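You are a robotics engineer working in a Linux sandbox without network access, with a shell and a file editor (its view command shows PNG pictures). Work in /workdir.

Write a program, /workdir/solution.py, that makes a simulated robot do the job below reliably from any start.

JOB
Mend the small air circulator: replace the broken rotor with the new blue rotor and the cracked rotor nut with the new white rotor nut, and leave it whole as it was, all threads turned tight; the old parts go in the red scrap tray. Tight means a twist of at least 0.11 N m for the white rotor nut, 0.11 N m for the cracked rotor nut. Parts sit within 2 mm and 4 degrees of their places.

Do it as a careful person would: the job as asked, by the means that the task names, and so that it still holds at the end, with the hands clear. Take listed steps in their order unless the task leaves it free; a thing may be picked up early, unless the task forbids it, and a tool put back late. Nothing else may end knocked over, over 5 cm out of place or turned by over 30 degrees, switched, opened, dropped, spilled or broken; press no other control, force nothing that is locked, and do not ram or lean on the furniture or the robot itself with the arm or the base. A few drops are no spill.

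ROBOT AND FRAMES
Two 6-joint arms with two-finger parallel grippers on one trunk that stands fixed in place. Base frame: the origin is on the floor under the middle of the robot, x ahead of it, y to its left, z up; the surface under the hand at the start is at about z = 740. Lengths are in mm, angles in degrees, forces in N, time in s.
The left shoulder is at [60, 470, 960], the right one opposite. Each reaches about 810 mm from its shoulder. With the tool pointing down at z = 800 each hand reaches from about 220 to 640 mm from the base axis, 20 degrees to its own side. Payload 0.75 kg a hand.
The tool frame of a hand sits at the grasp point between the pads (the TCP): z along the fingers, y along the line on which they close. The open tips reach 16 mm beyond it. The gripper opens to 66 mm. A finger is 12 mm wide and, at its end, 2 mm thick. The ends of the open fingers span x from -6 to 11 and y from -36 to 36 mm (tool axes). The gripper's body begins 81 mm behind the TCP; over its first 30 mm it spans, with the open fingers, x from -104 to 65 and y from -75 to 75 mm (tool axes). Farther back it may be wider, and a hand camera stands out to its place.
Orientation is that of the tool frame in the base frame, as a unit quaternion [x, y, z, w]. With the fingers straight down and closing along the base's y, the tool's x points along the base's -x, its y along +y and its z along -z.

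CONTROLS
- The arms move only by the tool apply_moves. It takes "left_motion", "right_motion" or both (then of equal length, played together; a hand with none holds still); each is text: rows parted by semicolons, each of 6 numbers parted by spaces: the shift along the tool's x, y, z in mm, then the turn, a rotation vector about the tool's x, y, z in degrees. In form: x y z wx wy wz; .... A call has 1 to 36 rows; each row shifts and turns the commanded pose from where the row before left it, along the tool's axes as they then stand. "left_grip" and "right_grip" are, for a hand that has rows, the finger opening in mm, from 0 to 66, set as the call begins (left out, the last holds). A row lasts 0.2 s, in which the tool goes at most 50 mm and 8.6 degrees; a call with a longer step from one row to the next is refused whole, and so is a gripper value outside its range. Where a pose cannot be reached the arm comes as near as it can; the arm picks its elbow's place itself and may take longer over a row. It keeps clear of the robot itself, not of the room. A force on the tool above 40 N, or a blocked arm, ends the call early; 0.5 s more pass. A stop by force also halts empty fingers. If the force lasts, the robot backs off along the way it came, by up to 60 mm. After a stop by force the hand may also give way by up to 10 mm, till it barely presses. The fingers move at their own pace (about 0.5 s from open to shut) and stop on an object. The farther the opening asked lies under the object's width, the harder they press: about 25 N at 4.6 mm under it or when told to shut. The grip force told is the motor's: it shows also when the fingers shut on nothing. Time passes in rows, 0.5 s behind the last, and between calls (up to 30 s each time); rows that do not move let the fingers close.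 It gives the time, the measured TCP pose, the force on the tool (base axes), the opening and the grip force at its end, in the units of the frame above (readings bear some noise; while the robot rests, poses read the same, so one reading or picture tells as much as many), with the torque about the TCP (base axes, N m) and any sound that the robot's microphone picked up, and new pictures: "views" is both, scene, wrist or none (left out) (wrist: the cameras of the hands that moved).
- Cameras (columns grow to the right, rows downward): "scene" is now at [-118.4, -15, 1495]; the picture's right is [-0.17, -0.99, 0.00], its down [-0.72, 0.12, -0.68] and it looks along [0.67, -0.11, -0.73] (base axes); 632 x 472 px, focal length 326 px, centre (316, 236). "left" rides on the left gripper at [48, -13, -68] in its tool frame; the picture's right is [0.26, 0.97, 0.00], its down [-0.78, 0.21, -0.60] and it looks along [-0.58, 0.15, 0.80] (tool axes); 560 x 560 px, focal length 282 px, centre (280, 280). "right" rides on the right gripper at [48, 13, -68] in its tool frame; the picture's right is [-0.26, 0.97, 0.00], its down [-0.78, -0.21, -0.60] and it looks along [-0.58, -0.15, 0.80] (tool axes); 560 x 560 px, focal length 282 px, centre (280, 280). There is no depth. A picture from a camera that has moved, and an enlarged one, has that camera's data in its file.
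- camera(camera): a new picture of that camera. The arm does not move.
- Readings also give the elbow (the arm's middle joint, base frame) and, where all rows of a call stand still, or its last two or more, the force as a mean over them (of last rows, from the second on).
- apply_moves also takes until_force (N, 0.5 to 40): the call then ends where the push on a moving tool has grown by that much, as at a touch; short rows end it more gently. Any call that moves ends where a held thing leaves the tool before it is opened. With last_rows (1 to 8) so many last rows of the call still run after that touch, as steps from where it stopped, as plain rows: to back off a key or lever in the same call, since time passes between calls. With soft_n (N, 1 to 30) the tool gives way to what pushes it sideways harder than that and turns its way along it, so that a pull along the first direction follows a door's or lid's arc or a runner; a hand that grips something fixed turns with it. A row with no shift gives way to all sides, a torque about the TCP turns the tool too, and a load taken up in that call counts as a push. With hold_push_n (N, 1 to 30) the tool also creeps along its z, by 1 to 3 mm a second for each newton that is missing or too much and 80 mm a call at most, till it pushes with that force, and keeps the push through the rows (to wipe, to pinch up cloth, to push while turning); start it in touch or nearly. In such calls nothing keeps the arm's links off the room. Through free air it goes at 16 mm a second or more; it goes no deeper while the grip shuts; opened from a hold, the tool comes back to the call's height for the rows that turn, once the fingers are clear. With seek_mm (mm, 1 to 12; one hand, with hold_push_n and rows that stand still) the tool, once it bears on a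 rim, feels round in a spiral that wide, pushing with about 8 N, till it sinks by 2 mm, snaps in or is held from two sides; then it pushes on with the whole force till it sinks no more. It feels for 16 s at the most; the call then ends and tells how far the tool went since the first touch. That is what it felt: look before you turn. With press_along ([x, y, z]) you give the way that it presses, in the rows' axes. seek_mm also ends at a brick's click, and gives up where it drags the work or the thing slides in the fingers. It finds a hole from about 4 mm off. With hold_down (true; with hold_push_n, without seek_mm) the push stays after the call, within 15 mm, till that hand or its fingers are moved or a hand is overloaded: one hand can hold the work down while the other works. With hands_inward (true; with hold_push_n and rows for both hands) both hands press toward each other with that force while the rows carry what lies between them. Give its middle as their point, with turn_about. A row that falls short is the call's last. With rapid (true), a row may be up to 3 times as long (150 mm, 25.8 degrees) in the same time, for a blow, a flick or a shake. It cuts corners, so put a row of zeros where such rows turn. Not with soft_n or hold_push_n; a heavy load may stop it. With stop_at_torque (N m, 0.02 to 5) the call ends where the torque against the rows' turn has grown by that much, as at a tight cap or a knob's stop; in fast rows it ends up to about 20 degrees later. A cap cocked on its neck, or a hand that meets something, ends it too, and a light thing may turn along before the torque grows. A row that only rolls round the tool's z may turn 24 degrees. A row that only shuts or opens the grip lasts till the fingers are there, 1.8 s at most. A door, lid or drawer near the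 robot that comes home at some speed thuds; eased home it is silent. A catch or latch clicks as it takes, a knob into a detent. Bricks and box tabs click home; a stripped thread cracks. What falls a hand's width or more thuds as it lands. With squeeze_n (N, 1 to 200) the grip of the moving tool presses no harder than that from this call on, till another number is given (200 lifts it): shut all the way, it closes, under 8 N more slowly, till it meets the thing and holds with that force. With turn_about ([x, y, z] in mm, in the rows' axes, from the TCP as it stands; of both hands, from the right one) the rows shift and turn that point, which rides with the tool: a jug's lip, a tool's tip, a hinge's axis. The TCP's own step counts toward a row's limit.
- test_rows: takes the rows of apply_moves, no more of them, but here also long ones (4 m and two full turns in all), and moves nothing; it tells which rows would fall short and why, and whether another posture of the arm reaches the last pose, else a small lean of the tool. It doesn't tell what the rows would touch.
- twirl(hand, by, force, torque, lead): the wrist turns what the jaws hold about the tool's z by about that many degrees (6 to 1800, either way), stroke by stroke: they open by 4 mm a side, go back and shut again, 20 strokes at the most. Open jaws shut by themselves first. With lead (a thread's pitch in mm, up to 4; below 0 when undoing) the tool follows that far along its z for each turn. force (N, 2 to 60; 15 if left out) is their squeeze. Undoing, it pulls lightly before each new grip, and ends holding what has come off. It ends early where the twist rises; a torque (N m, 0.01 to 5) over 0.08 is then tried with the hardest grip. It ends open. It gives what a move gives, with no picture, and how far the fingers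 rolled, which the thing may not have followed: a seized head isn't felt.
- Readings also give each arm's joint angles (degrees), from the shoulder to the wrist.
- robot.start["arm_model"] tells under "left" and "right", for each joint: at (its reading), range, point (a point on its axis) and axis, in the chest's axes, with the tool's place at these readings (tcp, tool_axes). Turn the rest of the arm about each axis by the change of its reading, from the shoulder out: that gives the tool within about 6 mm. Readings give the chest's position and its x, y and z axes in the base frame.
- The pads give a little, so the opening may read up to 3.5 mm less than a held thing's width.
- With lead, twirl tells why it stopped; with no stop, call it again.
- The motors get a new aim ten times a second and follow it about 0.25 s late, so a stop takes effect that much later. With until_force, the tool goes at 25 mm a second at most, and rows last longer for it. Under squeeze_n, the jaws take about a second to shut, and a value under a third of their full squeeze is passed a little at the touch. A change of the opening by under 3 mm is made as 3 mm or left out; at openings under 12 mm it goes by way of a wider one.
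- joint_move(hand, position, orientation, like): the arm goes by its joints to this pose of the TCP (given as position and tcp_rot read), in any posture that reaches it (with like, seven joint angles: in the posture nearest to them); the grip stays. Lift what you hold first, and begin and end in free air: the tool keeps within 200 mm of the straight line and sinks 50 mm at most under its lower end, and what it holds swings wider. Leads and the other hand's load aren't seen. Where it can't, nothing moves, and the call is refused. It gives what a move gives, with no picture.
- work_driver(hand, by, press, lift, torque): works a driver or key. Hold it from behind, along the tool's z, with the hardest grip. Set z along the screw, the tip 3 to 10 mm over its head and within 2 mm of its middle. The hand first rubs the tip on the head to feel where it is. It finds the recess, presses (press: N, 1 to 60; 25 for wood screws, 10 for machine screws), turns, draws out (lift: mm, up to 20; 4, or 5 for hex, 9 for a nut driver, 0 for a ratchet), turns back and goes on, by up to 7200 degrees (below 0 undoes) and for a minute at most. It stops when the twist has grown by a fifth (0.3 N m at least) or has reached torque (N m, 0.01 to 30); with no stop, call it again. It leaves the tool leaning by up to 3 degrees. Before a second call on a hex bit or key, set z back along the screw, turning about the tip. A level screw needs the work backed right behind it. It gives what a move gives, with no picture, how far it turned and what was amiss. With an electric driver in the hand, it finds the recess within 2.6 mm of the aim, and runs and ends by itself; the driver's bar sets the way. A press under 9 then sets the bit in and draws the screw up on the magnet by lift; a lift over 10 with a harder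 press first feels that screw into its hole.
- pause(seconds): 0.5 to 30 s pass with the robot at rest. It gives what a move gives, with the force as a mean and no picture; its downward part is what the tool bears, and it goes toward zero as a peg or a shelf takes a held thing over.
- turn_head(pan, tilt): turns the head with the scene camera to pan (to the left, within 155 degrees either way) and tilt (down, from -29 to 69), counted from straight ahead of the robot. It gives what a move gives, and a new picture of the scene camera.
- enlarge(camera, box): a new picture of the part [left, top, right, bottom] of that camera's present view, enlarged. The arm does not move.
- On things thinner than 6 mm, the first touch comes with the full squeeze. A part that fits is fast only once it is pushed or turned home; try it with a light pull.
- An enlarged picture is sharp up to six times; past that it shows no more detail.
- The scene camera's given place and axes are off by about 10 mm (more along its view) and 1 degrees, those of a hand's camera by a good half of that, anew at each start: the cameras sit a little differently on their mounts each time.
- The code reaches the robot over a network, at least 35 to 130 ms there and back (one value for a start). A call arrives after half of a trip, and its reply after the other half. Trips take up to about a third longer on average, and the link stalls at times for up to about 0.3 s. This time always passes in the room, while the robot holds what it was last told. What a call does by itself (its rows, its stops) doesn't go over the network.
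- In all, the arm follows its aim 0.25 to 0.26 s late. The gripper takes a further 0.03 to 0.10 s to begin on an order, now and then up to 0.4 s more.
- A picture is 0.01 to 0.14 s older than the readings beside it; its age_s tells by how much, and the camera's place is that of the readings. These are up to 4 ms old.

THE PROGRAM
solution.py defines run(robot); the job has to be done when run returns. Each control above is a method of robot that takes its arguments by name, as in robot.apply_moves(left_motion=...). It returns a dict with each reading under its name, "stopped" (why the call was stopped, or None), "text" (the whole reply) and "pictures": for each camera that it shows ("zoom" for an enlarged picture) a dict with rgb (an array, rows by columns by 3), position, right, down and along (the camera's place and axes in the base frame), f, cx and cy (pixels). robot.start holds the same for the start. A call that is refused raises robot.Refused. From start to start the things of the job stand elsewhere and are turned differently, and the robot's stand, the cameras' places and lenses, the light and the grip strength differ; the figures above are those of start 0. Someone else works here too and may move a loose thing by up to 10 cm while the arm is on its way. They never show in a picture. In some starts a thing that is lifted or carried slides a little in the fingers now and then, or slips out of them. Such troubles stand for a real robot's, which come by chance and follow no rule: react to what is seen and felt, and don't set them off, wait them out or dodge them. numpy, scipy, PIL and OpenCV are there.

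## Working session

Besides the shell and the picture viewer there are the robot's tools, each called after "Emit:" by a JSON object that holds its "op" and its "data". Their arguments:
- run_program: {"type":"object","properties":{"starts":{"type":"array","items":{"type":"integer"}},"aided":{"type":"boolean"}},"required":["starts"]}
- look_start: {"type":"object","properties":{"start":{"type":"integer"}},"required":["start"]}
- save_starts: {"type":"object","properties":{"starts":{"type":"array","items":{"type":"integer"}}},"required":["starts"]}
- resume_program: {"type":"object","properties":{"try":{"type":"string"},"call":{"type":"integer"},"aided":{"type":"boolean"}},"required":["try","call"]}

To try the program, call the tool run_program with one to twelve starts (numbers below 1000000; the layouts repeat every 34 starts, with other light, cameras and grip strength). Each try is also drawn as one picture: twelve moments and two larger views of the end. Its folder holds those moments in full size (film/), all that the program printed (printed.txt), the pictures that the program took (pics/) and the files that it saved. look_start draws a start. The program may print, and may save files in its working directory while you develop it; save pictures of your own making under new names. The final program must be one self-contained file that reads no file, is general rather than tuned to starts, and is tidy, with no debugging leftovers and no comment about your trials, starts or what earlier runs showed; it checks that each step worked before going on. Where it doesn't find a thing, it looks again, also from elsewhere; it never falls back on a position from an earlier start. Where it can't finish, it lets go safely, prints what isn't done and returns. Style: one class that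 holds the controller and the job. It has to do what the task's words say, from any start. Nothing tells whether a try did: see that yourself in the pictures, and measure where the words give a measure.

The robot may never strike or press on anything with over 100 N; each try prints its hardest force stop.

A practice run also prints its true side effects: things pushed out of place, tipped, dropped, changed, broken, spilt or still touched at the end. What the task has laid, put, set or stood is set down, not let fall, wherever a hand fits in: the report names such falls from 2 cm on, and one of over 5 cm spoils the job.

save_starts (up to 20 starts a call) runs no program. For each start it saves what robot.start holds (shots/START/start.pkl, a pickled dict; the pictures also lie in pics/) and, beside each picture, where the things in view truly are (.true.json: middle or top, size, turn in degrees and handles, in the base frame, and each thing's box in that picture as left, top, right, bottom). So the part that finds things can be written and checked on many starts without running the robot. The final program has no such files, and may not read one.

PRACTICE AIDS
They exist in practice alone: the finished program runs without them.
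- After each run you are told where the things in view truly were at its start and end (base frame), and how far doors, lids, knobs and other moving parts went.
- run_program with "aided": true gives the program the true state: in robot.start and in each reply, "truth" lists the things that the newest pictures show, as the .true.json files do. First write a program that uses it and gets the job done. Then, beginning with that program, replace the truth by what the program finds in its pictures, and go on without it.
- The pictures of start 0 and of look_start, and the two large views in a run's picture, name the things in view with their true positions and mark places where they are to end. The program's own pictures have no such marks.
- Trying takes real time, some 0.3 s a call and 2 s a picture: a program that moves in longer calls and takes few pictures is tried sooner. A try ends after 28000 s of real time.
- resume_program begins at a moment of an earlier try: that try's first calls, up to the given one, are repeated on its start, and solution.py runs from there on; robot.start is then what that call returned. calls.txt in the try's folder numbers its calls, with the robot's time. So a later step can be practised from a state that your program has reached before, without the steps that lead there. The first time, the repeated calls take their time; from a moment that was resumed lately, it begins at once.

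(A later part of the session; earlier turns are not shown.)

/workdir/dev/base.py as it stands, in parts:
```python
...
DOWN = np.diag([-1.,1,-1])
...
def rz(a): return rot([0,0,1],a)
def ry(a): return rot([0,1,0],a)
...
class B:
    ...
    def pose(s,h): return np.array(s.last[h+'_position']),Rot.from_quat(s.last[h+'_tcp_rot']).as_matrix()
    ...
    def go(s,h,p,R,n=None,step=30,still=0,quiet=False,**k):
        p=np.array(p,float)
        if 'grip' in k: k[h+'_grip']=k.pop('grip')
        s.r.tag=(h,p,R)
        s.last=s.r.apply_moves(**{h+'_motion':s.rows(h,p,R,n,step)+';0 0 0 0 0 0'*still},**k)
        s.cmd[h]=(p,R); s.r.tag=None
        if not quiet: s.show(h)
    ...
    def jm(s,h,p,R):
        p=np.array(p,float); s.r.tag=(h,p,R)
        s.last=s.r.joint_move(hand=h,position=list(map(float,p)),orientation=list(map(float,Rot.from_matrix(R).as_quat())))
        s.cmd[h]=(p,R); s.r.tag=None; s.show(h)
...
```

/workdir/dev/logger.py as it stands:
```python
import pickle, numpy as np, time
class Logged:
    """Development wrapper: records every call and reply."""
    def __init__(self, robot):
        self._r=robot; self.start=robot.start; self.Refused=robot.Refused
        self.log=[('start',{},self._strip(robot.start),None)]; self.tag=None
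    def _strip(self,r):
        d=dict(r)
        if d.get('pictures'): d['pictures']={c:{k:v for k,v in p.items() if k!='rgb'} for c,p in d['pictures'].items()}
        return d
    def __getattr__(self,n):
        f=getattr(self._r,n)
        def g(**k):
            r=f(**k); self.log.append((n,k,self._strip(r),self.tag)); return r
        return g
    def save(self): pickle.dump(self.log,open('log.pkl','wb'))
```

```bash
cd /workdir; ls runs/004_start0; head -112 runs/004_start0/printed.txt | cut -c1-175 | sed 's/gap.*//' | awk 'NR<45 || NR>70'
```

```text
calls.txt
film
film.png
log.pkl
pics
printed.txt
solution.py
/workdir/runs/004_start0 True
2 left [ 300.  330. 1000.] pos [299.5, 328.1, 994.9] err [-0.5 -1.9 -5.1] [ 0.5  1.1 -0.3] F [3.6, -2.2, 0.8] [0.02, 0.08, 0.04] 
3 right [ 400. -300.  980.] pos [399.1, -299.5, 978.3] err [-0.9  0.5 -1.7] [-0.3  0.3 -0.2] F [0.8, 0.6, 2.6] [-0.06, 0.05, -0.07] 
every row is in reach
right hand would fall short: row 1 (row 1: the arm is stretched; short by 202.0 mm and 0.0 degrees; no clear posture reaches the last pose from here)
6 right [ 401.5 -300.   980. ] pos [399.3, -299.0, 976.7] err [-2.2  1.  -3.3] [-0.3  0.5 -0.1] F [-0.8, 0.6, 1.3] [-0.05, 0.03, -0.05] 
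7 right [ 403. -300.  980.] pos [399.7, -299.9, 974.8] err [-3.3  0.1 -5.2] [-0.3  0.8 -0.1] F [-1.3, -0.7, 1.2] [-0.03, -0.01, -0.06] 
8 right [ 404.5 -300.   980. ] pos [400.3, -300.5, 973.1] err [-4.2 -0.5 -6.9] [-0.5  1.  -0.1] F [-4.0, -2.1, -1.5] [-0.01, -0.07, -0.08] 
9 right [ 406. -300.  980.] pos [400.6, -300.5, 972.6] err [-5.4 -0.5 -7.4] [-0.6  1.1 -0.1] F [-4.1, -2.2, -1.2] [0.0, -0.06, -0.05] 
10 right [ 407.5 -300.   980. ] pos [402.7, -300.8, 972.0] err [-4.8 -0.8 -8. ] [-0.6  1.1 -0.1] F [-4.9, -2.4, -1.2] [0.02, -0.06, -0.07] 
11 right [ 409. -300.  980.] pos [403.8, -300.7, 972.9] err [-5.2 -0.7 -7.1] [-0.6  1.1 -0.1] F [-5.0, -1.7, -2.3] [-0.05, -0.09, -0.07] 
12 right [ 410.5 -300.   980. ] pos [405.4, -300.5, 972.8] err [-5.1 -0.5 -7.2] [-0.6  1.1 -0.1] F [-5.2, -1.6, -1.6] [-0.01, -0.08, -0.08] 
13 right [ 412. -300.  980.] pos [407.2, -300.3, 972.5] err [-4.8 -0.3 -7.5] [-0.6  1.1 -0.1] F [-4.5, -2.4, -1.3] [-0.01, -0.05, -0.06] 
14 right [ 410.5 -300.   980. ] pos [407.4, -300.3, 972.5] err [-3.1 -0.3 -7.5] [-0.6  1.1 -0.1] F [-2.1, -0.4, 0.4] [-0.07, 0.03, -0.05] 
15 right [ 409. -300.  980.] pos [407.6, -300.2, 972.5] err [-1.4 -0.2 -7.5] [-0.6  1.  -0.1] F [0.5, 0.2, 0.4] [-0.06, 0.04, -0.01] 
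16 right [ 407.5 -300.   980. ] pos [407.4, -300.3, 972.0] err [-0.1 -0.3 -8. ] [-0.6  1.1 -0.1] F [4.3, 2.1, 1.2] [-0.02, -0.04, -0.01] 
17 right [ 406. -300.  980.] pos [405.8, -300.7, 970.3] err [-0.2 -0.7 -9.7] [-0.7  1.3 -0.1] F [5.4, 2.5, 0.6] [-0.03, 0.04, -0.03] 
18 right [ 404.5 -300.   980. ] pos [405.2, -301.2, 970.1] err [ 0.7 -1.2 -9.9] [-0.7  1.4 -0.1] F [5.6, 2.8, 0.6] [-0.06, 0.02, 0.03] 
19 right [ 403. -300.  980.] pos [403.7, -301.8, 970.0] err [  0.7  -1.8 -10. ] [-0.7  1.4 -0.1] F [4.9, 3.3, 0.9] [-0.03, 0.04, 0.05] 
20 right [ 401.5 -300.   980. ] pos [402.2, -302.0, 969.6] err [  0.7  -2.  -10.4] [-0.7  1.4  0. ] F [5.9, 2.3, -0.2] [-0.05, 0.02, 0.04] 
21 right [ 400. -300.  980.] pos [400.9, -301.8, 970.7] err [ 0.9 -1.8 -9.3] [-0.7  1.3  0.1] F [4.8, 1.3, 0.4] [-0.03, -0.02, 0.07] 
22 right [ 398.5 -300.   980. ] pos [399.9, -301.6, 970.4] err [ 1.4 -1.6 -9.6] [-0.7  1.4  0.1] F [5.4, 2.5, 1.0] [-0.06, 0.01, 0.07] 
23 right [ 397. -300.  980.] pos [397.9, -301.6, 970.3] err [ 0.9 -1.6 -9.7] [-0.7  1.3  0. ] F [3.5, 2.1, 0.7] [-0.09, 0.01, 0.11] 
24 right [ 395.5 -300.   980. ] pos [396.8, -301.7, 970.6] err [ 1.3 -1.7 -9.4] [-0.7  1.3  0.1] F [5.3, 2.0, 0.5] [-0.06, 0.01, 0.04] 
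25 right [ 394. -300.  980.] pos [394.4, -302.0, 970.8] err [ 0.4 -2.  -9.2] [-0.7  1.3  0. ] F [4.7, 1.6, 1.9] [-0.02, 0.06, 0.08] 
26 right [ 392.5 -300.   980. ] pos [393.1, -301.6, 970.1] err [ 0.6 -1.6 -9.9] [-0.7  1.3  0.1] F [5.2, 2.2, 0.6] [-0.04, -0.01, 0.08] 
27 right [ 391. -300.  980.] pos [391.9, -301.6, 969.9] err [  0.9  -1.6 -10.1] [-0.7  1.3  0.1] F [4.3, 2.4, 0.6] [-0.01, 0.0, 0.09] 
28 right [ 389.5 -300.   980. ] pos [389.9, -302.2, 969.8] err [  0.4  -2.2 -10.2] [-0.7  1.3  0.1] F [5.2, 2.6, 2.0] [-0.06, 0.03, 0.09] 
29 right [ 388. -300.  980.] pos [388.8, -301.8, 970.4] err [ 0.8 -1.8 -9.6] [-0.7  1.1  0.1] F [4.7, 1.5, 0.5] [-0.01, -0.03, 0.12] 
30 right [ 389.5 -300.   980. ] pos [388.8, -301.8, 970.3] err [-0.7 -1.8 -9.7] [-0.7  1.1  0.1] F [5.2, 1.0, 0.7] [-0.03, 0.03, 0.08] 
31 right [ 391. -300.  980.] pos [388.8, -301.8, 970.4] err [-2.2 -1.8 -9.6] [-0.7  1.1  0.1] F [0.5, -0.6, -1.8] [-0.04, 0.0, 0.01] 
32 right [ 392.5 -300.   980. ] pos [388.7, -301.8, 970.4] err [-3.8 -1.8 -9.6] [-0.7  1.3  0.1] F [-2.0, -1.7, -1.2] [0.0, -0.06, 0.02] 
33 right [ 394. -300.  980.] pos [389.4, -301.3, 971.5] err [-4.6 -1.3 -8.5] [-0.6  1.1  0.1] F [-4.4, -2.7, -1.8] [0.0, -0.07, -0.02] 
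34 right [ 395.5 -300.   980. ] pos [390.9, -300.4, 972.7] err [-4.6 -0.4 -7.3] [-0.6  1.   0.1] F [-4.8, -2.8, -1.8] [-0.04, -0.07, -0.07] 
35 right [ 397. -300.  980.] pos [391.9, -300.6, 972.3] err [-5.1 -0.6 -7.7] [-0.6  1.1  0. ] F [-5.6, -1.1, -1.3] [-0.02, -0.04, -0.02] 
36 right [ 398.5 -300.   980. ] pos [393.4, -300.5, 972.4] err [-5.1 -0.5 -7.6] [-0.6  1.1 -0.1] F [-4.9, -1.1, -1.3] [-0.02, -0.02, -0.05] 
37 right [ 400. -300.  980.] pos [394.7, -300.7, 972.2] err [-5.3 -0.7 -7.8] [-0.6  1.1 -0.1] F [-5.1, -1.7, -1.2] [0.0, -0.01, -0.06] 
38 right [ 400.  -298.5  980. ] pos [395.6, -300.1, 973.0] err [-4.4 -1.6 -7. ] [-0.6  1.  -0.1] F [-4.9, -2.5, -1.8] [0.01, -0.06, -0.03] 
39 right [ 400. -297.  980.] pos [396.7, -299.8, 972.8] err [-3.3 -2.8 -7.2] [-0.6  1.  -0.1] F [-4.2, -1.7, -1.4] [-0.07, -0.01, 0.01] 
40 right [ 400.  -295.5  980. ] pos [397.1, -299.5, 972.8] err [-2.9 -4.  -7.2] [-0.6  1.  -0.1] F [-3.8, -3.3, -0.7] [-0.01, -0.05, 0.06] 
41 right [ 400. -294.  980.] pos [396.4, -297.5, 972.6] err [-3.6 -3.5 -7.4] [-0.6  1.   0.1] F [-4.4, -2.5, -1.5] [-0.01, -0.05, 0.05] 
42 right [ 400.  -292.5  980. ] pos [396.9, -296.4, 972.7] err [-3.1 -3.9 -7.3] [-0.6  1.   0.1] F [-3.9, -2.7, -0.8] [0.0, -0.04, 0.07] 
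43 right [ 400. -291.  980.] pos [396.4, -294.7, 972.6] err [-3.6 -3.7 -7.4] [-0.6  1.   0.2] F [-4.5, -2.3, -1.8] [-0.03, -0.06, 0.05] 
44 right [ 400.  -289.5  980. ] pos [396.8, -293.4, 973.1] err [-3.2 -3.9 -6.9] [-0.6  1.1  0.1] F [-5.1, -3.0, -2.1] [0.04, -0.07, 0.07] 
71 right [ 400. -300.  983.] pos [396.1, -304.0, 973.0] err [ -3.9  -4.  -10. ] [-0.8  1.5  0.1] F [-1.7, -1.7, -1.9] [0.0, -0.06, 0.02] 
72 right [ 400.  -300.   984.5] pos [396.5, -303.7, 974.1] err [ -3.5  -3.7 -10.4] [-0.8  1.5  0.1] F [-2.3, -1.6, -2.2] [0.01, -0.03, 0.02] 
73 right [ 400. -300.  986.] pos [397.0, -303.3, 975.8] err [ -3.   -3.3 -10.2] [-0.8  1.5  0.1] F [-1.4, -1.8, -1.7] [-0.01, -0.05, 0.06] 
74 right [ 400.  -300.   987.5] pos [396.8, -303.5, 976.9] err [ -3.2  -3.5 -10.6] [-0.8  1.6  0.1] F [-1.4, -2.0, -1.2] [-0.02, -0.03, 0.07] 
75 right [ 400. -300.  989.] pos [396.9, -303.5, 977.6] err [ -3.1  -3.5 -11.4] [-0.8  1.6  0.1] F [-2.3, -2.3, -2.8] [-0.01, -0.05, 0.05] 
76 right [ 400.  -300.   990.5] pos [396.9, -303.4, 979.0] err [ -3.1  -3.4 -11.5] [-0.9  1.7  0.1] F [-1.7, -2.4, -2.8] [0.02, -0.04, 0.05] 
77 right [ 400. -300.  992.] pos [397.3, -303.2, 980.2] err [ -2.7  -3.2 -11.8] [-0.9  1.7  0.1] F [-1.7, -1.4, -2.0] [0.01, -0.06, 0.08] 
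78 right [ 400.  -300.   990.5] pos [397.3, -303.2, 980.2] err [ -2.7  -3.2 -10.3] [-0.9  1.7  0.1] F [-1.2, -0.9, -1.6] [-0.08, 0.02, 0.07] 
79 right [ 400. -300.  989.] pos [398.2, -303.1, 979.9] err [-1.8 -3.1 -9.1] [-0.7  1.4  0.1] F [-0.5, -0.3, -1.0] [-0.05, 0.02, 0.07] 
80 right [ 400.  -300.   987.5] pos [399.4, -302.3, 980.0] err [-0.6 -2.3 -7.5] [-0.6  1.   0.1] F [1.9, -1.0, 0.3] [-0.03, 0.03, 0.04] 
81 right [ 400. -300.  986.] pos [400.0, -302.1, 980.0] err [ 0.  -2.1 -6. ] [-0.5  0.9  0.1] F [2.7, 1.7, 1.2] [-0.02, 0.0, 0.07] 
82 right [ 400.  -300.   984.5] pos [400.6, -301.7, 979.8] err [ 0.6 -1.7 -4.7] [-0.3  0.7  0.1] F [2.6, 0.6, 1.5] [-0.03, 0.04, 0.06] 
83 right [ 400. -300.  983.] pos [400.6, -301.5, 978.8] err [ 0.6 -1.5 -4.2] [-0.3  0.6  0.1] F [2.3, 0.7, 1.2] [-0.03, 0.03, 0.03] 
84 right [ 400.  -300.   981.5] pos [400.4, -301.9, 977.6] err [ 0.4 -1.9 -3.9] [-0.3  0.6  0.1] F [2.8, 1.6, 2.4] [-0.04, 0.06, 0.08] 
85 right [ 400. -300.  980.] pos [400.3, -301.7, 976.6] err [ 0.3 -1.7 -3.4] [-0.3  0.6  0.1] F [1.1, 0.5, 1.9] [-0.03, 0.04, 0.11] 
86 right [ 400.  -300.   978.5] pos [400.0, -301.8, 975.1] err [ 0.  -1.8 -3.4] [-0.3  0.5  0.1] F [2.2, 0.6, 2.0] [-0.04, 0.01, 0.09] 
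87 right [ 400. -300.  977.] pos [400.5, -301.5, 974.7] err [ 0.5 -1.5 -2.3] [-0.2  0.3  0.1] F [2.0, 0.2, 2.6] [-0.06, 0.04, 0.06] 
88 right [ 400.  -300.   975.5] pos [400.2, -301.4, 973.1] err [ 0.2 -1.4 -2.4] [-0.2  0.3  0.1] F [0.8, 0.0, 1.4] [-0.07, 0.04, 0.09] 
89 right [ 400. -300.  974.] pos [400.1, -301.9, 972.0] err [ 0.1 -1.9 -2. ] [-0.2  0.3  0.1] F [1.0, -0.7, 1.7] [-0.02, 0.05, 0.11] 
90 right [ 400.  -300.   972.5] pos [400.3, -301.7, 970.2] err [ 0.3 -1.7 -2.3] [-0.2  0.3  0.1] F [1.1, 0.1, 3.0] [-0.05, 0.01, 0.05] 
91 right [ 400. -300.  971.] pos [399.9, -301.8, 968.9] err [-0.1 -1.8 -2.1] [-0.2  0.3  0.1] F [-0.5, 0.1, 2.0] [-0.03, 0.0, 0.05] 
92 right [ 400.  -300.   969.5] pos [400.2, -301.6, 967.5] err [ 0.2 -1.6 -2. ] [-0.2  0.3  0.1] F [1.4, -0.2, 2.1] [-0.04, 0.0, 0.09] 
93 right [ 400. -300.  968.] pos [400.7, -301.5, 966.4] err [ 0.7 -1.5 -1.6] [-0.2  0.3  0.1] F [0.5, 1.0, 0.9] [-0.07, -0.01, 0.06] 
94 right [ 400.  -300.   969.5] pos [400.1, -301.9, 965.5] err [ 0.1 -1.9 -4. ] [-0.3  0.5  0.1] F [-0.1, -0.6, 1.2] [0.0, -0.02, 0.09] 
95 right [ 400. -300.  971.] pos [399.3, -302.0, 965.5] err [-0.7 -2.  -5.5] [-0.5  0.6  0.1] F [0.3, -0.8, 0.6] [0.01, -0.04, 0.04] 
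96 right [ 400.  -300.   972.5] pos [398.3, -302.6, 965.6] err [-1.7 -2.6 -6.9] [-0.5  0.9  0.1] F [0.4, -0.6, 0.6] [0.01, -0.01, 0.07] 
97 right [ 400. -300.  974.] pos [397.7, -302.9, 965.7] err [-2.3 -2.9 -8.3] [-0.6  1.3  0.1] F [-2.1, -1.1, -1.0] [-0.01, -0.06, 0.04] 
98 right [ 400.  -300.   975.5] pos [396.6, -303.3, 965.7] err [-3.4 -3.3 -9.8] [-0.7  1.4  0.1] F [-0.7, -1.6, -2.5] [-0.02, -0.06, 0.0] 
99 right [ 400. -300.  977.] pos [396.2, -303.5, 965.8] err [ -3.8  -3.5 -11.2] [-0.8  1.6  0.1] F [-2.3, -1.3, -1.9] [-0.02, -0.05, 0.06] 
100 right [ 400.  -300.   978.5] pos [396.2, -303.5, 966.7] err [ -3.8  -3.5 -11.8] [-0.8  1.6  0.1] F [-1.5, -0.9, -1.8] [0.01, -0.06, 0.07] 
101 right [ 400. -300.  980.] pos [397.2, -303.1, 968.9] err [ -2.8  -3.1 -11.1] [-0.8  1.5  0.1] F [-1.6, -1.0, -1.5] [0.04, -0.03, 0.06] 
102 right [ 400. -300.  980.] pos [397.2, -303.1, 968.9] err [ -2.8  -3.1 -11.1] [-0.8  1.5  0.1] F [-2.5, -1.8, -1.1] [0.0, -0.09, 0.09] 
103 right [ 400. -300.  980.] pos [397.2, -303.1, 968.9] err [ -2.8  -3.1 -11.1] [-0.8  1.5  0.1] F [-2.3, -0.8, -1.6] [-0.03, -0.02, 0.09] 
104 right [ 400. -300.  980.] pos [397.2, -303.1, 968.9] err [ -2.8  -3.1 -11.1] [-0.8  1.5  0.1] F [-2.1, -1.6, -2.5] [0.02, -0.11, 0.08] 
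105 right [ 400. -300.  980.] pos [397.2, -303.0, 968.9] err [ -2.8  -3.  -11.1] [-0.8  1.5  0.1] F [-1.7, -0.6, -1.4] [-0.04, -0.06, 0.04] 
106 right [ 416.4 -327.6  952.5] pos [415.9, -327.9, 950.6] err [-0.5 -0.3 -1.9] [-0.4  0.5  0.6] F [1.1, 0.0, 2.6] [-0.03, 0.04, 0.09] 
107 right [ 412.8 -272.5  982.6] pos [413.0, -273.5, 971.6] err [  0.2  -1.  -11. ] [-0.8  1.6 -0.5] F [5.2, 2.4, 1.2] [0.0, 0.04, -0.07] 
108 right [ 442.9 -356.   993.8] pos [438.5, -356.4, 986.0] err [-4.4 -0.4 -7.8] [-0.3  1.2  0.7] F [-4.7, -1.4, -1.4] [-0.01, -0.09, 0.08] 
109 right [ 376.  -309.3  951.7] pos [376.2, -310.1, 942.9] err [ 0.2 -0.8 -8.8] [-0.7  1.3  0. ] F [4.6, 0.6, -0.3] [0.03, 0.05, 0.09] 
110 right [ 413.8 -314.  1009.8] pos [409.9, -313.9, 1002.3] err [-3.9  0.1 -7.5] [-0.5  1.1 -0.3] F [-4.9, -1.8, -2.6] [0.03, -0.02, -0.06] 
111 right [ 422.6 -313.3  958.1] pos [422.4, -315.5, 949.2] err [-0.2 -2.2 -8.9] [-0.4  1.5  0.3] F [4.1, 1.7, 0.0] [0.0, -0.01, 0.09] 
112 right [ 398.3 -253.3 1006. ] pos [395.8, -255.1, 991.3] err [ -2.5  -1.8 -14.7] [-1.4  1.9  0.4] F [-0.2, -0.8, -3.3] [0.04, -0.04, 0.06] 
```

```bash
cd /workdir; cat > dev/kin.py <<'EOF'
import numpy as np
from scipy.spatial.transform import Rotation as Rot
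J6=[0,1,3,4,5,6]
class Kin:
    def __init__(s,start,h):
        m=start['arm_model'][h]; c=np.array(start['chest position'])
        s.at=np.array(m['at'])[J6]; s.pt=np.array(m['point'])[J6]+[0,0,960]
        s.ax=np.array(m['axis'])[J6]; s.ax/=np.linalg.norm(s.ax,axis=1)[:,None]
        s.p0=np.array(m['tcp'])+[0,0,960]; s.R0=Rot.from_matrix(np.array(m['tool_axes']).T).as_matrix()
    def fk(s,q,full=False):
        R=np.eye(3);t=np.zeros(3);A=[];P=[]
        for a,p,d in zip(s.ax,s.pt,np.radians(q-s.at)):
            A.append(R@a);P.append(R@p+t)
            Ri=Rot.from_rotvec(a*d).as_matrix()
            t=t+R@(p-Ri@p);R=R@Ri
        p=R@s.p0+t;R=R@s.R0
        if not full: return p,R
        A=np.array(A);P=np.array(P)
        return p,R,np.vstack([np.cross(A,p-P).T,A.T]),A,P
    def ik(s,p,R,q):
        q=np.array(q,float)
        for i in range(30):
            p0,R0,J,_,_=s.fk(q,True)
            e=np.r_[p-p0,Rot.from_matrix(R@R0.T).as_rotvec()]
            d=np.degrees(np.linalg.solve(J,e)); m=np.abs(d).max()
            q+=d*min(1,10/max(m,1e-9))
            if m<1e-4:break
        return q
EOF
cat > dev/a1.py <<'EOF'
import pickle,sys
from kin import *
import matplotlib
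EOF
python3 -c "import matplotlib" ; cat > dev/a1.py <<'EOF'
import pickle,sys
from kin import *
np.set_printoptions(precision=2,suppress=True,linewidth=200)
L=pickle.load(open('runs/004_start0/log.pkl','rb'))
K=Kin(L[0][2],'right'); qp=None
for i,(n,k,r,tag) in enumerate(L):
    if tag is None or tag[0]!='right': continue
    q=np.array(r['right_joint angles'])[J6]
    p,R,J,A,P=K.fk(q,True)
    qc=K.ik(tag[1],tag[2],q)
    qm=K.ik(np.array(r['right_position']),Rot.from_quat(r['right_tcp_rot']).as_matrix(),q)
    tau=J.T@np.r_[np.array(r['right_wrist_force'])/1000,r['right_ft_torque']]
    if (i>103 and i<135) or (i<40 and i%2==0): print(i,'fk',p-r['right_position'],'dq',q-qp if qp is not None else 0,'lag',qc-qm,'tau',tau)
    qp=q
EOF
python3 dev/a1.py
```

```text
2 fk [-0.15 -0.41  0.05] dq 0 lag [-0.21 -0.27  0.01  0.16 -0.21 -0.47] tau [-0.   -0.9  -0.95  0.02 -0.12  0.07]
6 fk [0.15 0.08 0.23] dq [-0.1  0.3  0.   0.   0.  -0.1] lag [-0.21 -0.27 -0.68 -0.05  0.07 -0.31] tau [-0.08 -0.47  0.07 -0.02  0.3   0.06]
8 fk [-0.37  0.13 -0.22] dq [0.  0.1 0.  0.  0.  0. ] lag [-0.29 -0.24 -1.15  0.    0.11 -0.41] tau [-0.1   0.34  1.58 -0.04  0.87  0.05]
10 fk [-0.05 -0.15  0.15] dq [-0.1  0.1 -0.3  0.   0.2 -0.1] lag [-0.25 -0.24 -1.09  0.01  0.05 -0.37] tau [0.19 0.75 2.05 0.07 0.98 0.07]
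12 fk [-0.31  0.24  0.02] dq [-0.1  0.3 -0.4  0.   0.1 -0.1] lag [-0.27 -0.35 -1.02  0.01  0.09 -0.39] tau [-0.13  0.4   1.74 -0.05  0.97  0.06]
14 fk [0.04 0.5  0.51] dq [ 0.   0.   0.   0.  -0.1  0. ] lag [-0.1  -0.85 -0.35  0.06  0.02 -0.23] tau [-0.03 -0.09 -0.2  -0.04 -0.04  0.01]
16 fk [-0.02  0.09  0.22] dq [ 0.   0.   0.4  0.  -0.1  0. ] lag [ 0.05 -1.28 -0.22  0.06  0.06 -0.08] tau [-0.08 -0.12 -1.78 -0.03 -1.14  0.03]
18 fk [-0.3   0.03  0.21] dq [ 0.  -0.3  0.4  0.  -0.1  0. ] lag [ 0.28 -1.42 -0.1   0.01 -0.02  0.16] tau [ 0.36 -0.24 -1.84  0.13 -1.11 -0.05]
20 fk [-0.02  0.27 -0.31] dq [ 0.1 -0.2  0.2  0.   0.   0.1] lag [ 0.27 -1.36 -0.06  0.06 -0.02  0.37] tau [-0.3  -0.11 -1.48 -0.24 -0.98 -0.07]
22 fk [-0.13  0.   -0.09] dq [ 0.1 -0.3  0.4  0.  -0.2  0.1] lag [ 0.25 -1.39 -0.1   0.05  0.06  0.24] tau [ 0.23 -0.17 -1.29 -0.04 -0.76 -0.11]
24 fk [ 0.23  0.3  -0.13] dq [ 0.1 -0.3  0.4  0.  -0.1  0.1] lag [ 0.27 -1.26 -0.2   0.05  0.02  0.26] tau [-0.18 -0.6  -1.86 -0.15 -0.91 -0.08]
26 fk [-0.66  0.37 -0.1 ] dq [ 0.2 -0.2  0.3  0.  -0.1  0.1] lag [ 0.26 -1.42 -0.17  0.05  0.16  0.36] tau [ 0.16 -0.17 -1.56  0.   -0.97 -0.09]
28 fk [-0.28 -0.09  0.3 ] dq [ 0.1 -0.3  0.2  0.   0.   0.1] lag [ 0.26 -1.3  -0.24  0.09  0.21  0.35] tau [-0.18 -0.15 -1.54 -0.21 -0.99 -0.12]
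30 fk [-0.28 -0.09  0.3 ] dq [0. 0. 0. 0. 0. 0.] lag [ 0.04 -0.82 -0.86  0.09  0.34  0.13] tau [-0.27  0.68  0.48 -0.18 -0.03 -0.01]
32 fk [-0.31 -0.3   0.2 ] dq [ 0.   0.  -0.2  0.   0.1  0. ] lag [-0.14 -0.38 -1.2  -0.01  0.3  -0.02] tau [-0.17  0.54  1.9  -0.1   0.96  0.02]
34 fk [0.01 0.44 0.29] dq [ 0.   0.2 -0.3  0.   0.   0. ] lag [-0.27 -0.31 -1.13 -0.01  0.16 -0.26] tau [0.57 0.39 1.88 0.27 1.06 0.02]
36 fk [-0.55  0.22 -0.37] dq [-0.1  0.2 -0.2  0.   0.  -0.1] lag [-0.26 -0.27 -1.2  -0.01  0.19 -0.38] tau [0.24 0.38 1.82 0.17 1.05 0.06]
38 fk [-0.19  0.52  0.05] dq [ 0.   0.2 -0.3  0.   0.   0. ] lag [ 0.13 -0.33 -1.    0.05  0.15  0.  ] tau [ 0.15  0.49  1.68  0.01  0.92 -0.01]
105 fk [-0.2  -0.48 -0.25] dq [-9.9  2.4  1.2 10.5 -2.9 14.9] lag [-0.1  -0.45  0.26  0.28 -0.5   0.32] tau [-0.07 -0.95 -0.98 -0.01 -0.13 -0.08]
106 fk [0.32 0.25 0.27] dq [  9.6  -3.6   0.5  -3.8  -7.4 -42.4] lag [ 0.11 -1.54 -0.01  0.09 -0.21 -0.46] tau [-0.25 -0.38 -1.95  0.07 -1.14  0.08]
107 fk [-0.18  0.4   0.5 ] dq [-12.7   1.5  -5.2   0.2  10.   31.7] lag [-0.09 -0.36 -1.    0.01  0.    0.6 ] tau [ 0.09  0.34  1.63 -0.16  0.91 -0.09]
108 fk [ 0.06 -0.03 -0.04] dq [10.9 -3.  12.5 -2.1 -6.6 14.5] lag [ 0.07 -1.47  0.06  0.13 -0.04  0.02] tau [-0.46  0.06 -1.27 -0.22 -0.85 -0.09]
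109 fk [-0.07 -0.18 -0.51] dq [ -2.    4.6 -17.7  -1.5  16.8 -51.8] lag [-0.24 -0.33 -1.07  0.01  0.2  -0.51] tau [0.07 0.75 1.98 0.03 0.96 0.06]
110 fk [-0.23  0.01 -0.  ] dq [  0.8   0.   10.2  -3.3 -17.1  16.3] lag [ 0.39 -1.28 -0.   -0.24 -0.26  0.75] tau [ 0.07 -0.06 -1.33 -0.04 -0.9  -0.09]
111 fk [ 0.09  0.   -0.19] dq [10.2 -0.6 -7.5 -1.4  9.  32.2] lag [-0.01 -1.43 -0.9   0.08 -0.03  0.37] tau [-0.17  1.24  1.09 -0.09  0.08 -0.06]
112 fk [ 0.05 -0.33 -0.11] dq [ -7.2   0.7   3.3  -3.7   0.7 -37.2] lag [-0.2  -0.47  0.06 -0.3  -0.22 -0.57] tau [ 0.13 -0.79 -0.71  0.09 -0.1   0.05]
113 fk [0.26 0.39 0.15] dq [ 10.9 -13.2  13.1   2.6 -13.   49.3] lag [ 0.36 -1.42  0.13 -0.34 -0.43  0.76] tau [-0.01 -0.33 -1.51 -0.07 -0.82 -0.06]
114 fk [0.05 0.42 0.26] dq [-11.1  -0.2   3.3  -4.6  -0.5 -43.2] lag [-0.26 -0.82  0.24 -0.2  -0.51 -0.6 ] tau [ 0.37 -0.39 -1.16  0.23 -0.54  0.08]
115 fk [ 0.02 -0.4   0.07] dq [-2.  10.4 -8.   4.2 10.4  8.7] lag [-0.31 -0.22 -1.16  0.16  0.27  0.31] tau [ 0.2   0.58  1.89  0.08  0.91 -0.09]
116 fk [-0.01  0.31  0.01] dq [ 7.7  1.9 -5.5 11.6  2.3 33.1] lag [ 0.22 -0.31 -1.02  0.04 -0.27  0.6 ] tau [ 0.    0.72  1.92 -0.25  0.91 -0.1 ]
117 fk [-0.12 -0.29 -0.05] dq [ -1.    6.8 -10.7  -1.2   7.7 -18.3] lag [-0.42 -0.26 -1.26  0.19  0.26 -0.78] tau [0.25 0.42 1.64 0.06 0.92 0.09]
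118 fk [-0.13  0.26  0.01] dq [ -9.    3.6  -8.6  -4.7   3.4 -12.1] lag [-0.09 -0.48 -1.06 -0.04 -0.06 -0.62] tau [-0.15  0.54  1.82 -0.04  1.07  0.06]
119 fk [-0.23  0.16 -0.07] dq [ 12.9  -6.5  10.6  -9.6  -3.2 -11.8] lag [ 0.06 -1.73  0.26 -0.02 -0.3  -0.34] tau [-0.21 -0.16 -1.8  -0.16 -1.14  0.07]
120 fk [0.06 0.27 0.12] dq [ -8.7  15.5 -15.3  16.6   2.3  -7.9] lag [-0.23 -0.76 -0.55  0.38 -0.18 -0.57] tau [ 0.38  0.34  1.85 -0.    1.25  0.07]
121 fk [-0.05  0.18 -0.42] dq [ 12.2 -24.5  24.7 -11.4 -13.4  16.4] lag [ 0.41 -1.75  0.19 -0.57 -0.19  0.75] tau [-0.48 -0.18 -1.65 -0.28 -1.02 -0.06]
122 fk [-0.35 -0.05 -0.44] dq [ -8.8  20.4 -21.5   4.4  13.9   7.6] lag [-0.07 -0.4  -1.15  0.03  0.23  0.25] tau [-0.06  0.76  2.12 -0.15  1.2  -0.07]
123 fk [ 0.1  -0.3  -0.14] dq [  9.3 -26.8  32.3 -10.1 -21.2  43.2] lag [ 0.44 -1.52  0.26 -0.65 -0.26  0.69] tau [-0.02  0.13 -1.21 -0.12 -0.83 -0.07]
124 fk [0.12 0.35 0.12] dq [-12.1   7.6 -12.7   4.2   1.8 -15.4] lag [-0.22 -0.25 -1.26  0.2   0.22 -0.58] tau [0.39 0.81 1.99 0.22 0.97 0.04]
125 fk [-0.13 -0.04  0.04] dq [  3.9  -2.9   2.8  -3.6   8.5 -25.7] lag [ 0.09 -1.42  0.1  -0.11  0.   -0.7 ] tau [ 0.04 -0.1  -1.62 -0.03 -1.1   0.03]
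126 fk [-0.17  0.08 -0.24] dq [-11.6  12.1  -6.2   8.6  -3.1   1.9] lag [-0.21 -0.44 -1.1   0.36 -0.17  0.33] tau [ 0.06  0.32  1.54 -0.11  0.98 -0.09]
127 fk [ 0.45 -0.01 -0.  ] dq [ 3.1  0.3 -2.2  5.   1.  -4.7] lag [ 0.12 -0.54 -0.93  0.08 -0.12 -0.48] tau [ 0.28  0.29  1.73 -0.02  1.05  0.05]
128 fk [ 0.02 -0.21  0.1 ] dq [ -2.6  -3.1   2.1  -1.4  -6.5 -12.8] lag [-0.32 -1.73  0.11  0.04 -0.32 -0.77] tau [ 0.04  0.12 -1.62  0.2  -1.16  0.08]
129 fk [0.05 0.28 0.43] dq [14.3  4.5 -1.4 -5.1 11.3  1.4] lag [ 0.22 -0.36 -1.07 -0.39  0.27  0.31] tau [ 0.02  0.29  1.48 -0.    0.86 -0.08]
130 fk [ 0.1  -0.15  0.31] dq [ -2.7 -13.3  17.4  -3.2  -5.    7.7] lag [-0.41 -1.3   0.11 -0.1  -0.28  0.38] tau [ 0.5  -0.01 -1.47  0.15 -0.93 -0.08]
131 fk [-0.03  0.25  0.68] dq [-11.8  10.7 -23.6   0.3   8.2  23. ] lag [ 0.01 -0.5  -0.88 -0.21 -0.24  0.76] tau [ 0.17  0.96  2.3   0.09  1.15 -0.07]
132 fk [-0.05  0.1  -0.34] dq [13.8  4.5 -4.9  4.4  7.8 -0.1] lag [ 0.14 -0.43 -0.91 -0.    0.16 -0.17] tau [-0.08  0.25  1.72 -0.05  1.09  0.06]
133 fk [-0.61  0.26 -0.07] dq [ -7.   -5.   12.8  -5.2 -22.  -47.7] lag [-0.31 -1.75  0.14 -0.08 -0.34 -0.53] tau [ 0.32  0.15 -1.37  0.18 -1.01  0.07]
134 fk [-0.32 -0.12 -0.06] dq [ -1.    9.  -17.2  11.3  19.7  -1.1] lag [-0.29 -0.53 -1.03  0.28  0.18  0.07] tau [ 0.13  0.34  1.91 -0.1   1.28 -0.01]Traceback (most recent call last):
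  File "<string>", line 1, in <module>
    import matplotlib
ModuleNotFoundError: No module named 'matplotlib'
```

```bash
cd /workdir; cat > dev/e2.py <<'EOF'
def T(r,name):
    return [np.array(t['centre']) for t in r['truth'] if t['name']==name and 'centre' in t] if isinstance(r['truth'],list) else [np.array(t['centre']) for t in r['truth']['things'] if t['name']==name and 'centre' in t]
def main(r):
    b=B(r); rng=np.random.default_rng(1)
    print(type(r.start['truth']), str(r.start['truth'])[:300])
    fan=T(r.start,'small fan body')[0]
    b.jm('left',[300,330,1000],DOWN)
    b.jm('right',[330,-330,1000],DOWN)
    az=np.degrees(np.arctan2(fan[1]+470,fan[0]-60))
    for i in range(24):
        q=np.r_[fan[:2],950]+rng.uniform(-1,1,3)*[25,25,25]-[20,20,0]
        roll=[0,0,-45,45,-90,90,-130,130][i//3]+rng.uniform(-10,10)
        tilt=[0,10,22][i%3]
        b.go('right',q+[0,0,tilt],rz(az)@ry(-tilt)@rz(roll)@DOWN,views='wrist',still=1)
    b.go('right',[fan[0]-60,fan[1]-200,900],rz(az)@DOWN)
    b.go('right',[fan[0]-60,fan[1]-200,850],rz(az)@DOWN)
    for g in (66,50,35,20,8,0):
        b.go('right',*b.cmd['right'],grip=g,still=3,views='wrist')
    pic=r.camera(camera='scene')['pictures']['scene']
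    d=b.pose('right')[0]+[0,0,70]-pic['position']
    u=pic['cx']+pic['f']*(d@pic['right'])/(d@pic['along']); v=pic['cy']+pic['f']*(d@pic['down'])/(d@pic['along'])
    r.enlarge(camera='scene',box=[int(u-60),int(v-45),int(u+60),int(v+45)])
    b.go('right',b.cmd['right'][0],rz(az-90)@DOWN,grip=66)
    r.enlarge(camera='scene',box=[int(u-60),int(v-45),int(u+60),int(v+45)])
EOF
cat dev/logger.py dev/base.py dev/e2.py > solution.py
```

```text
(no output)
```

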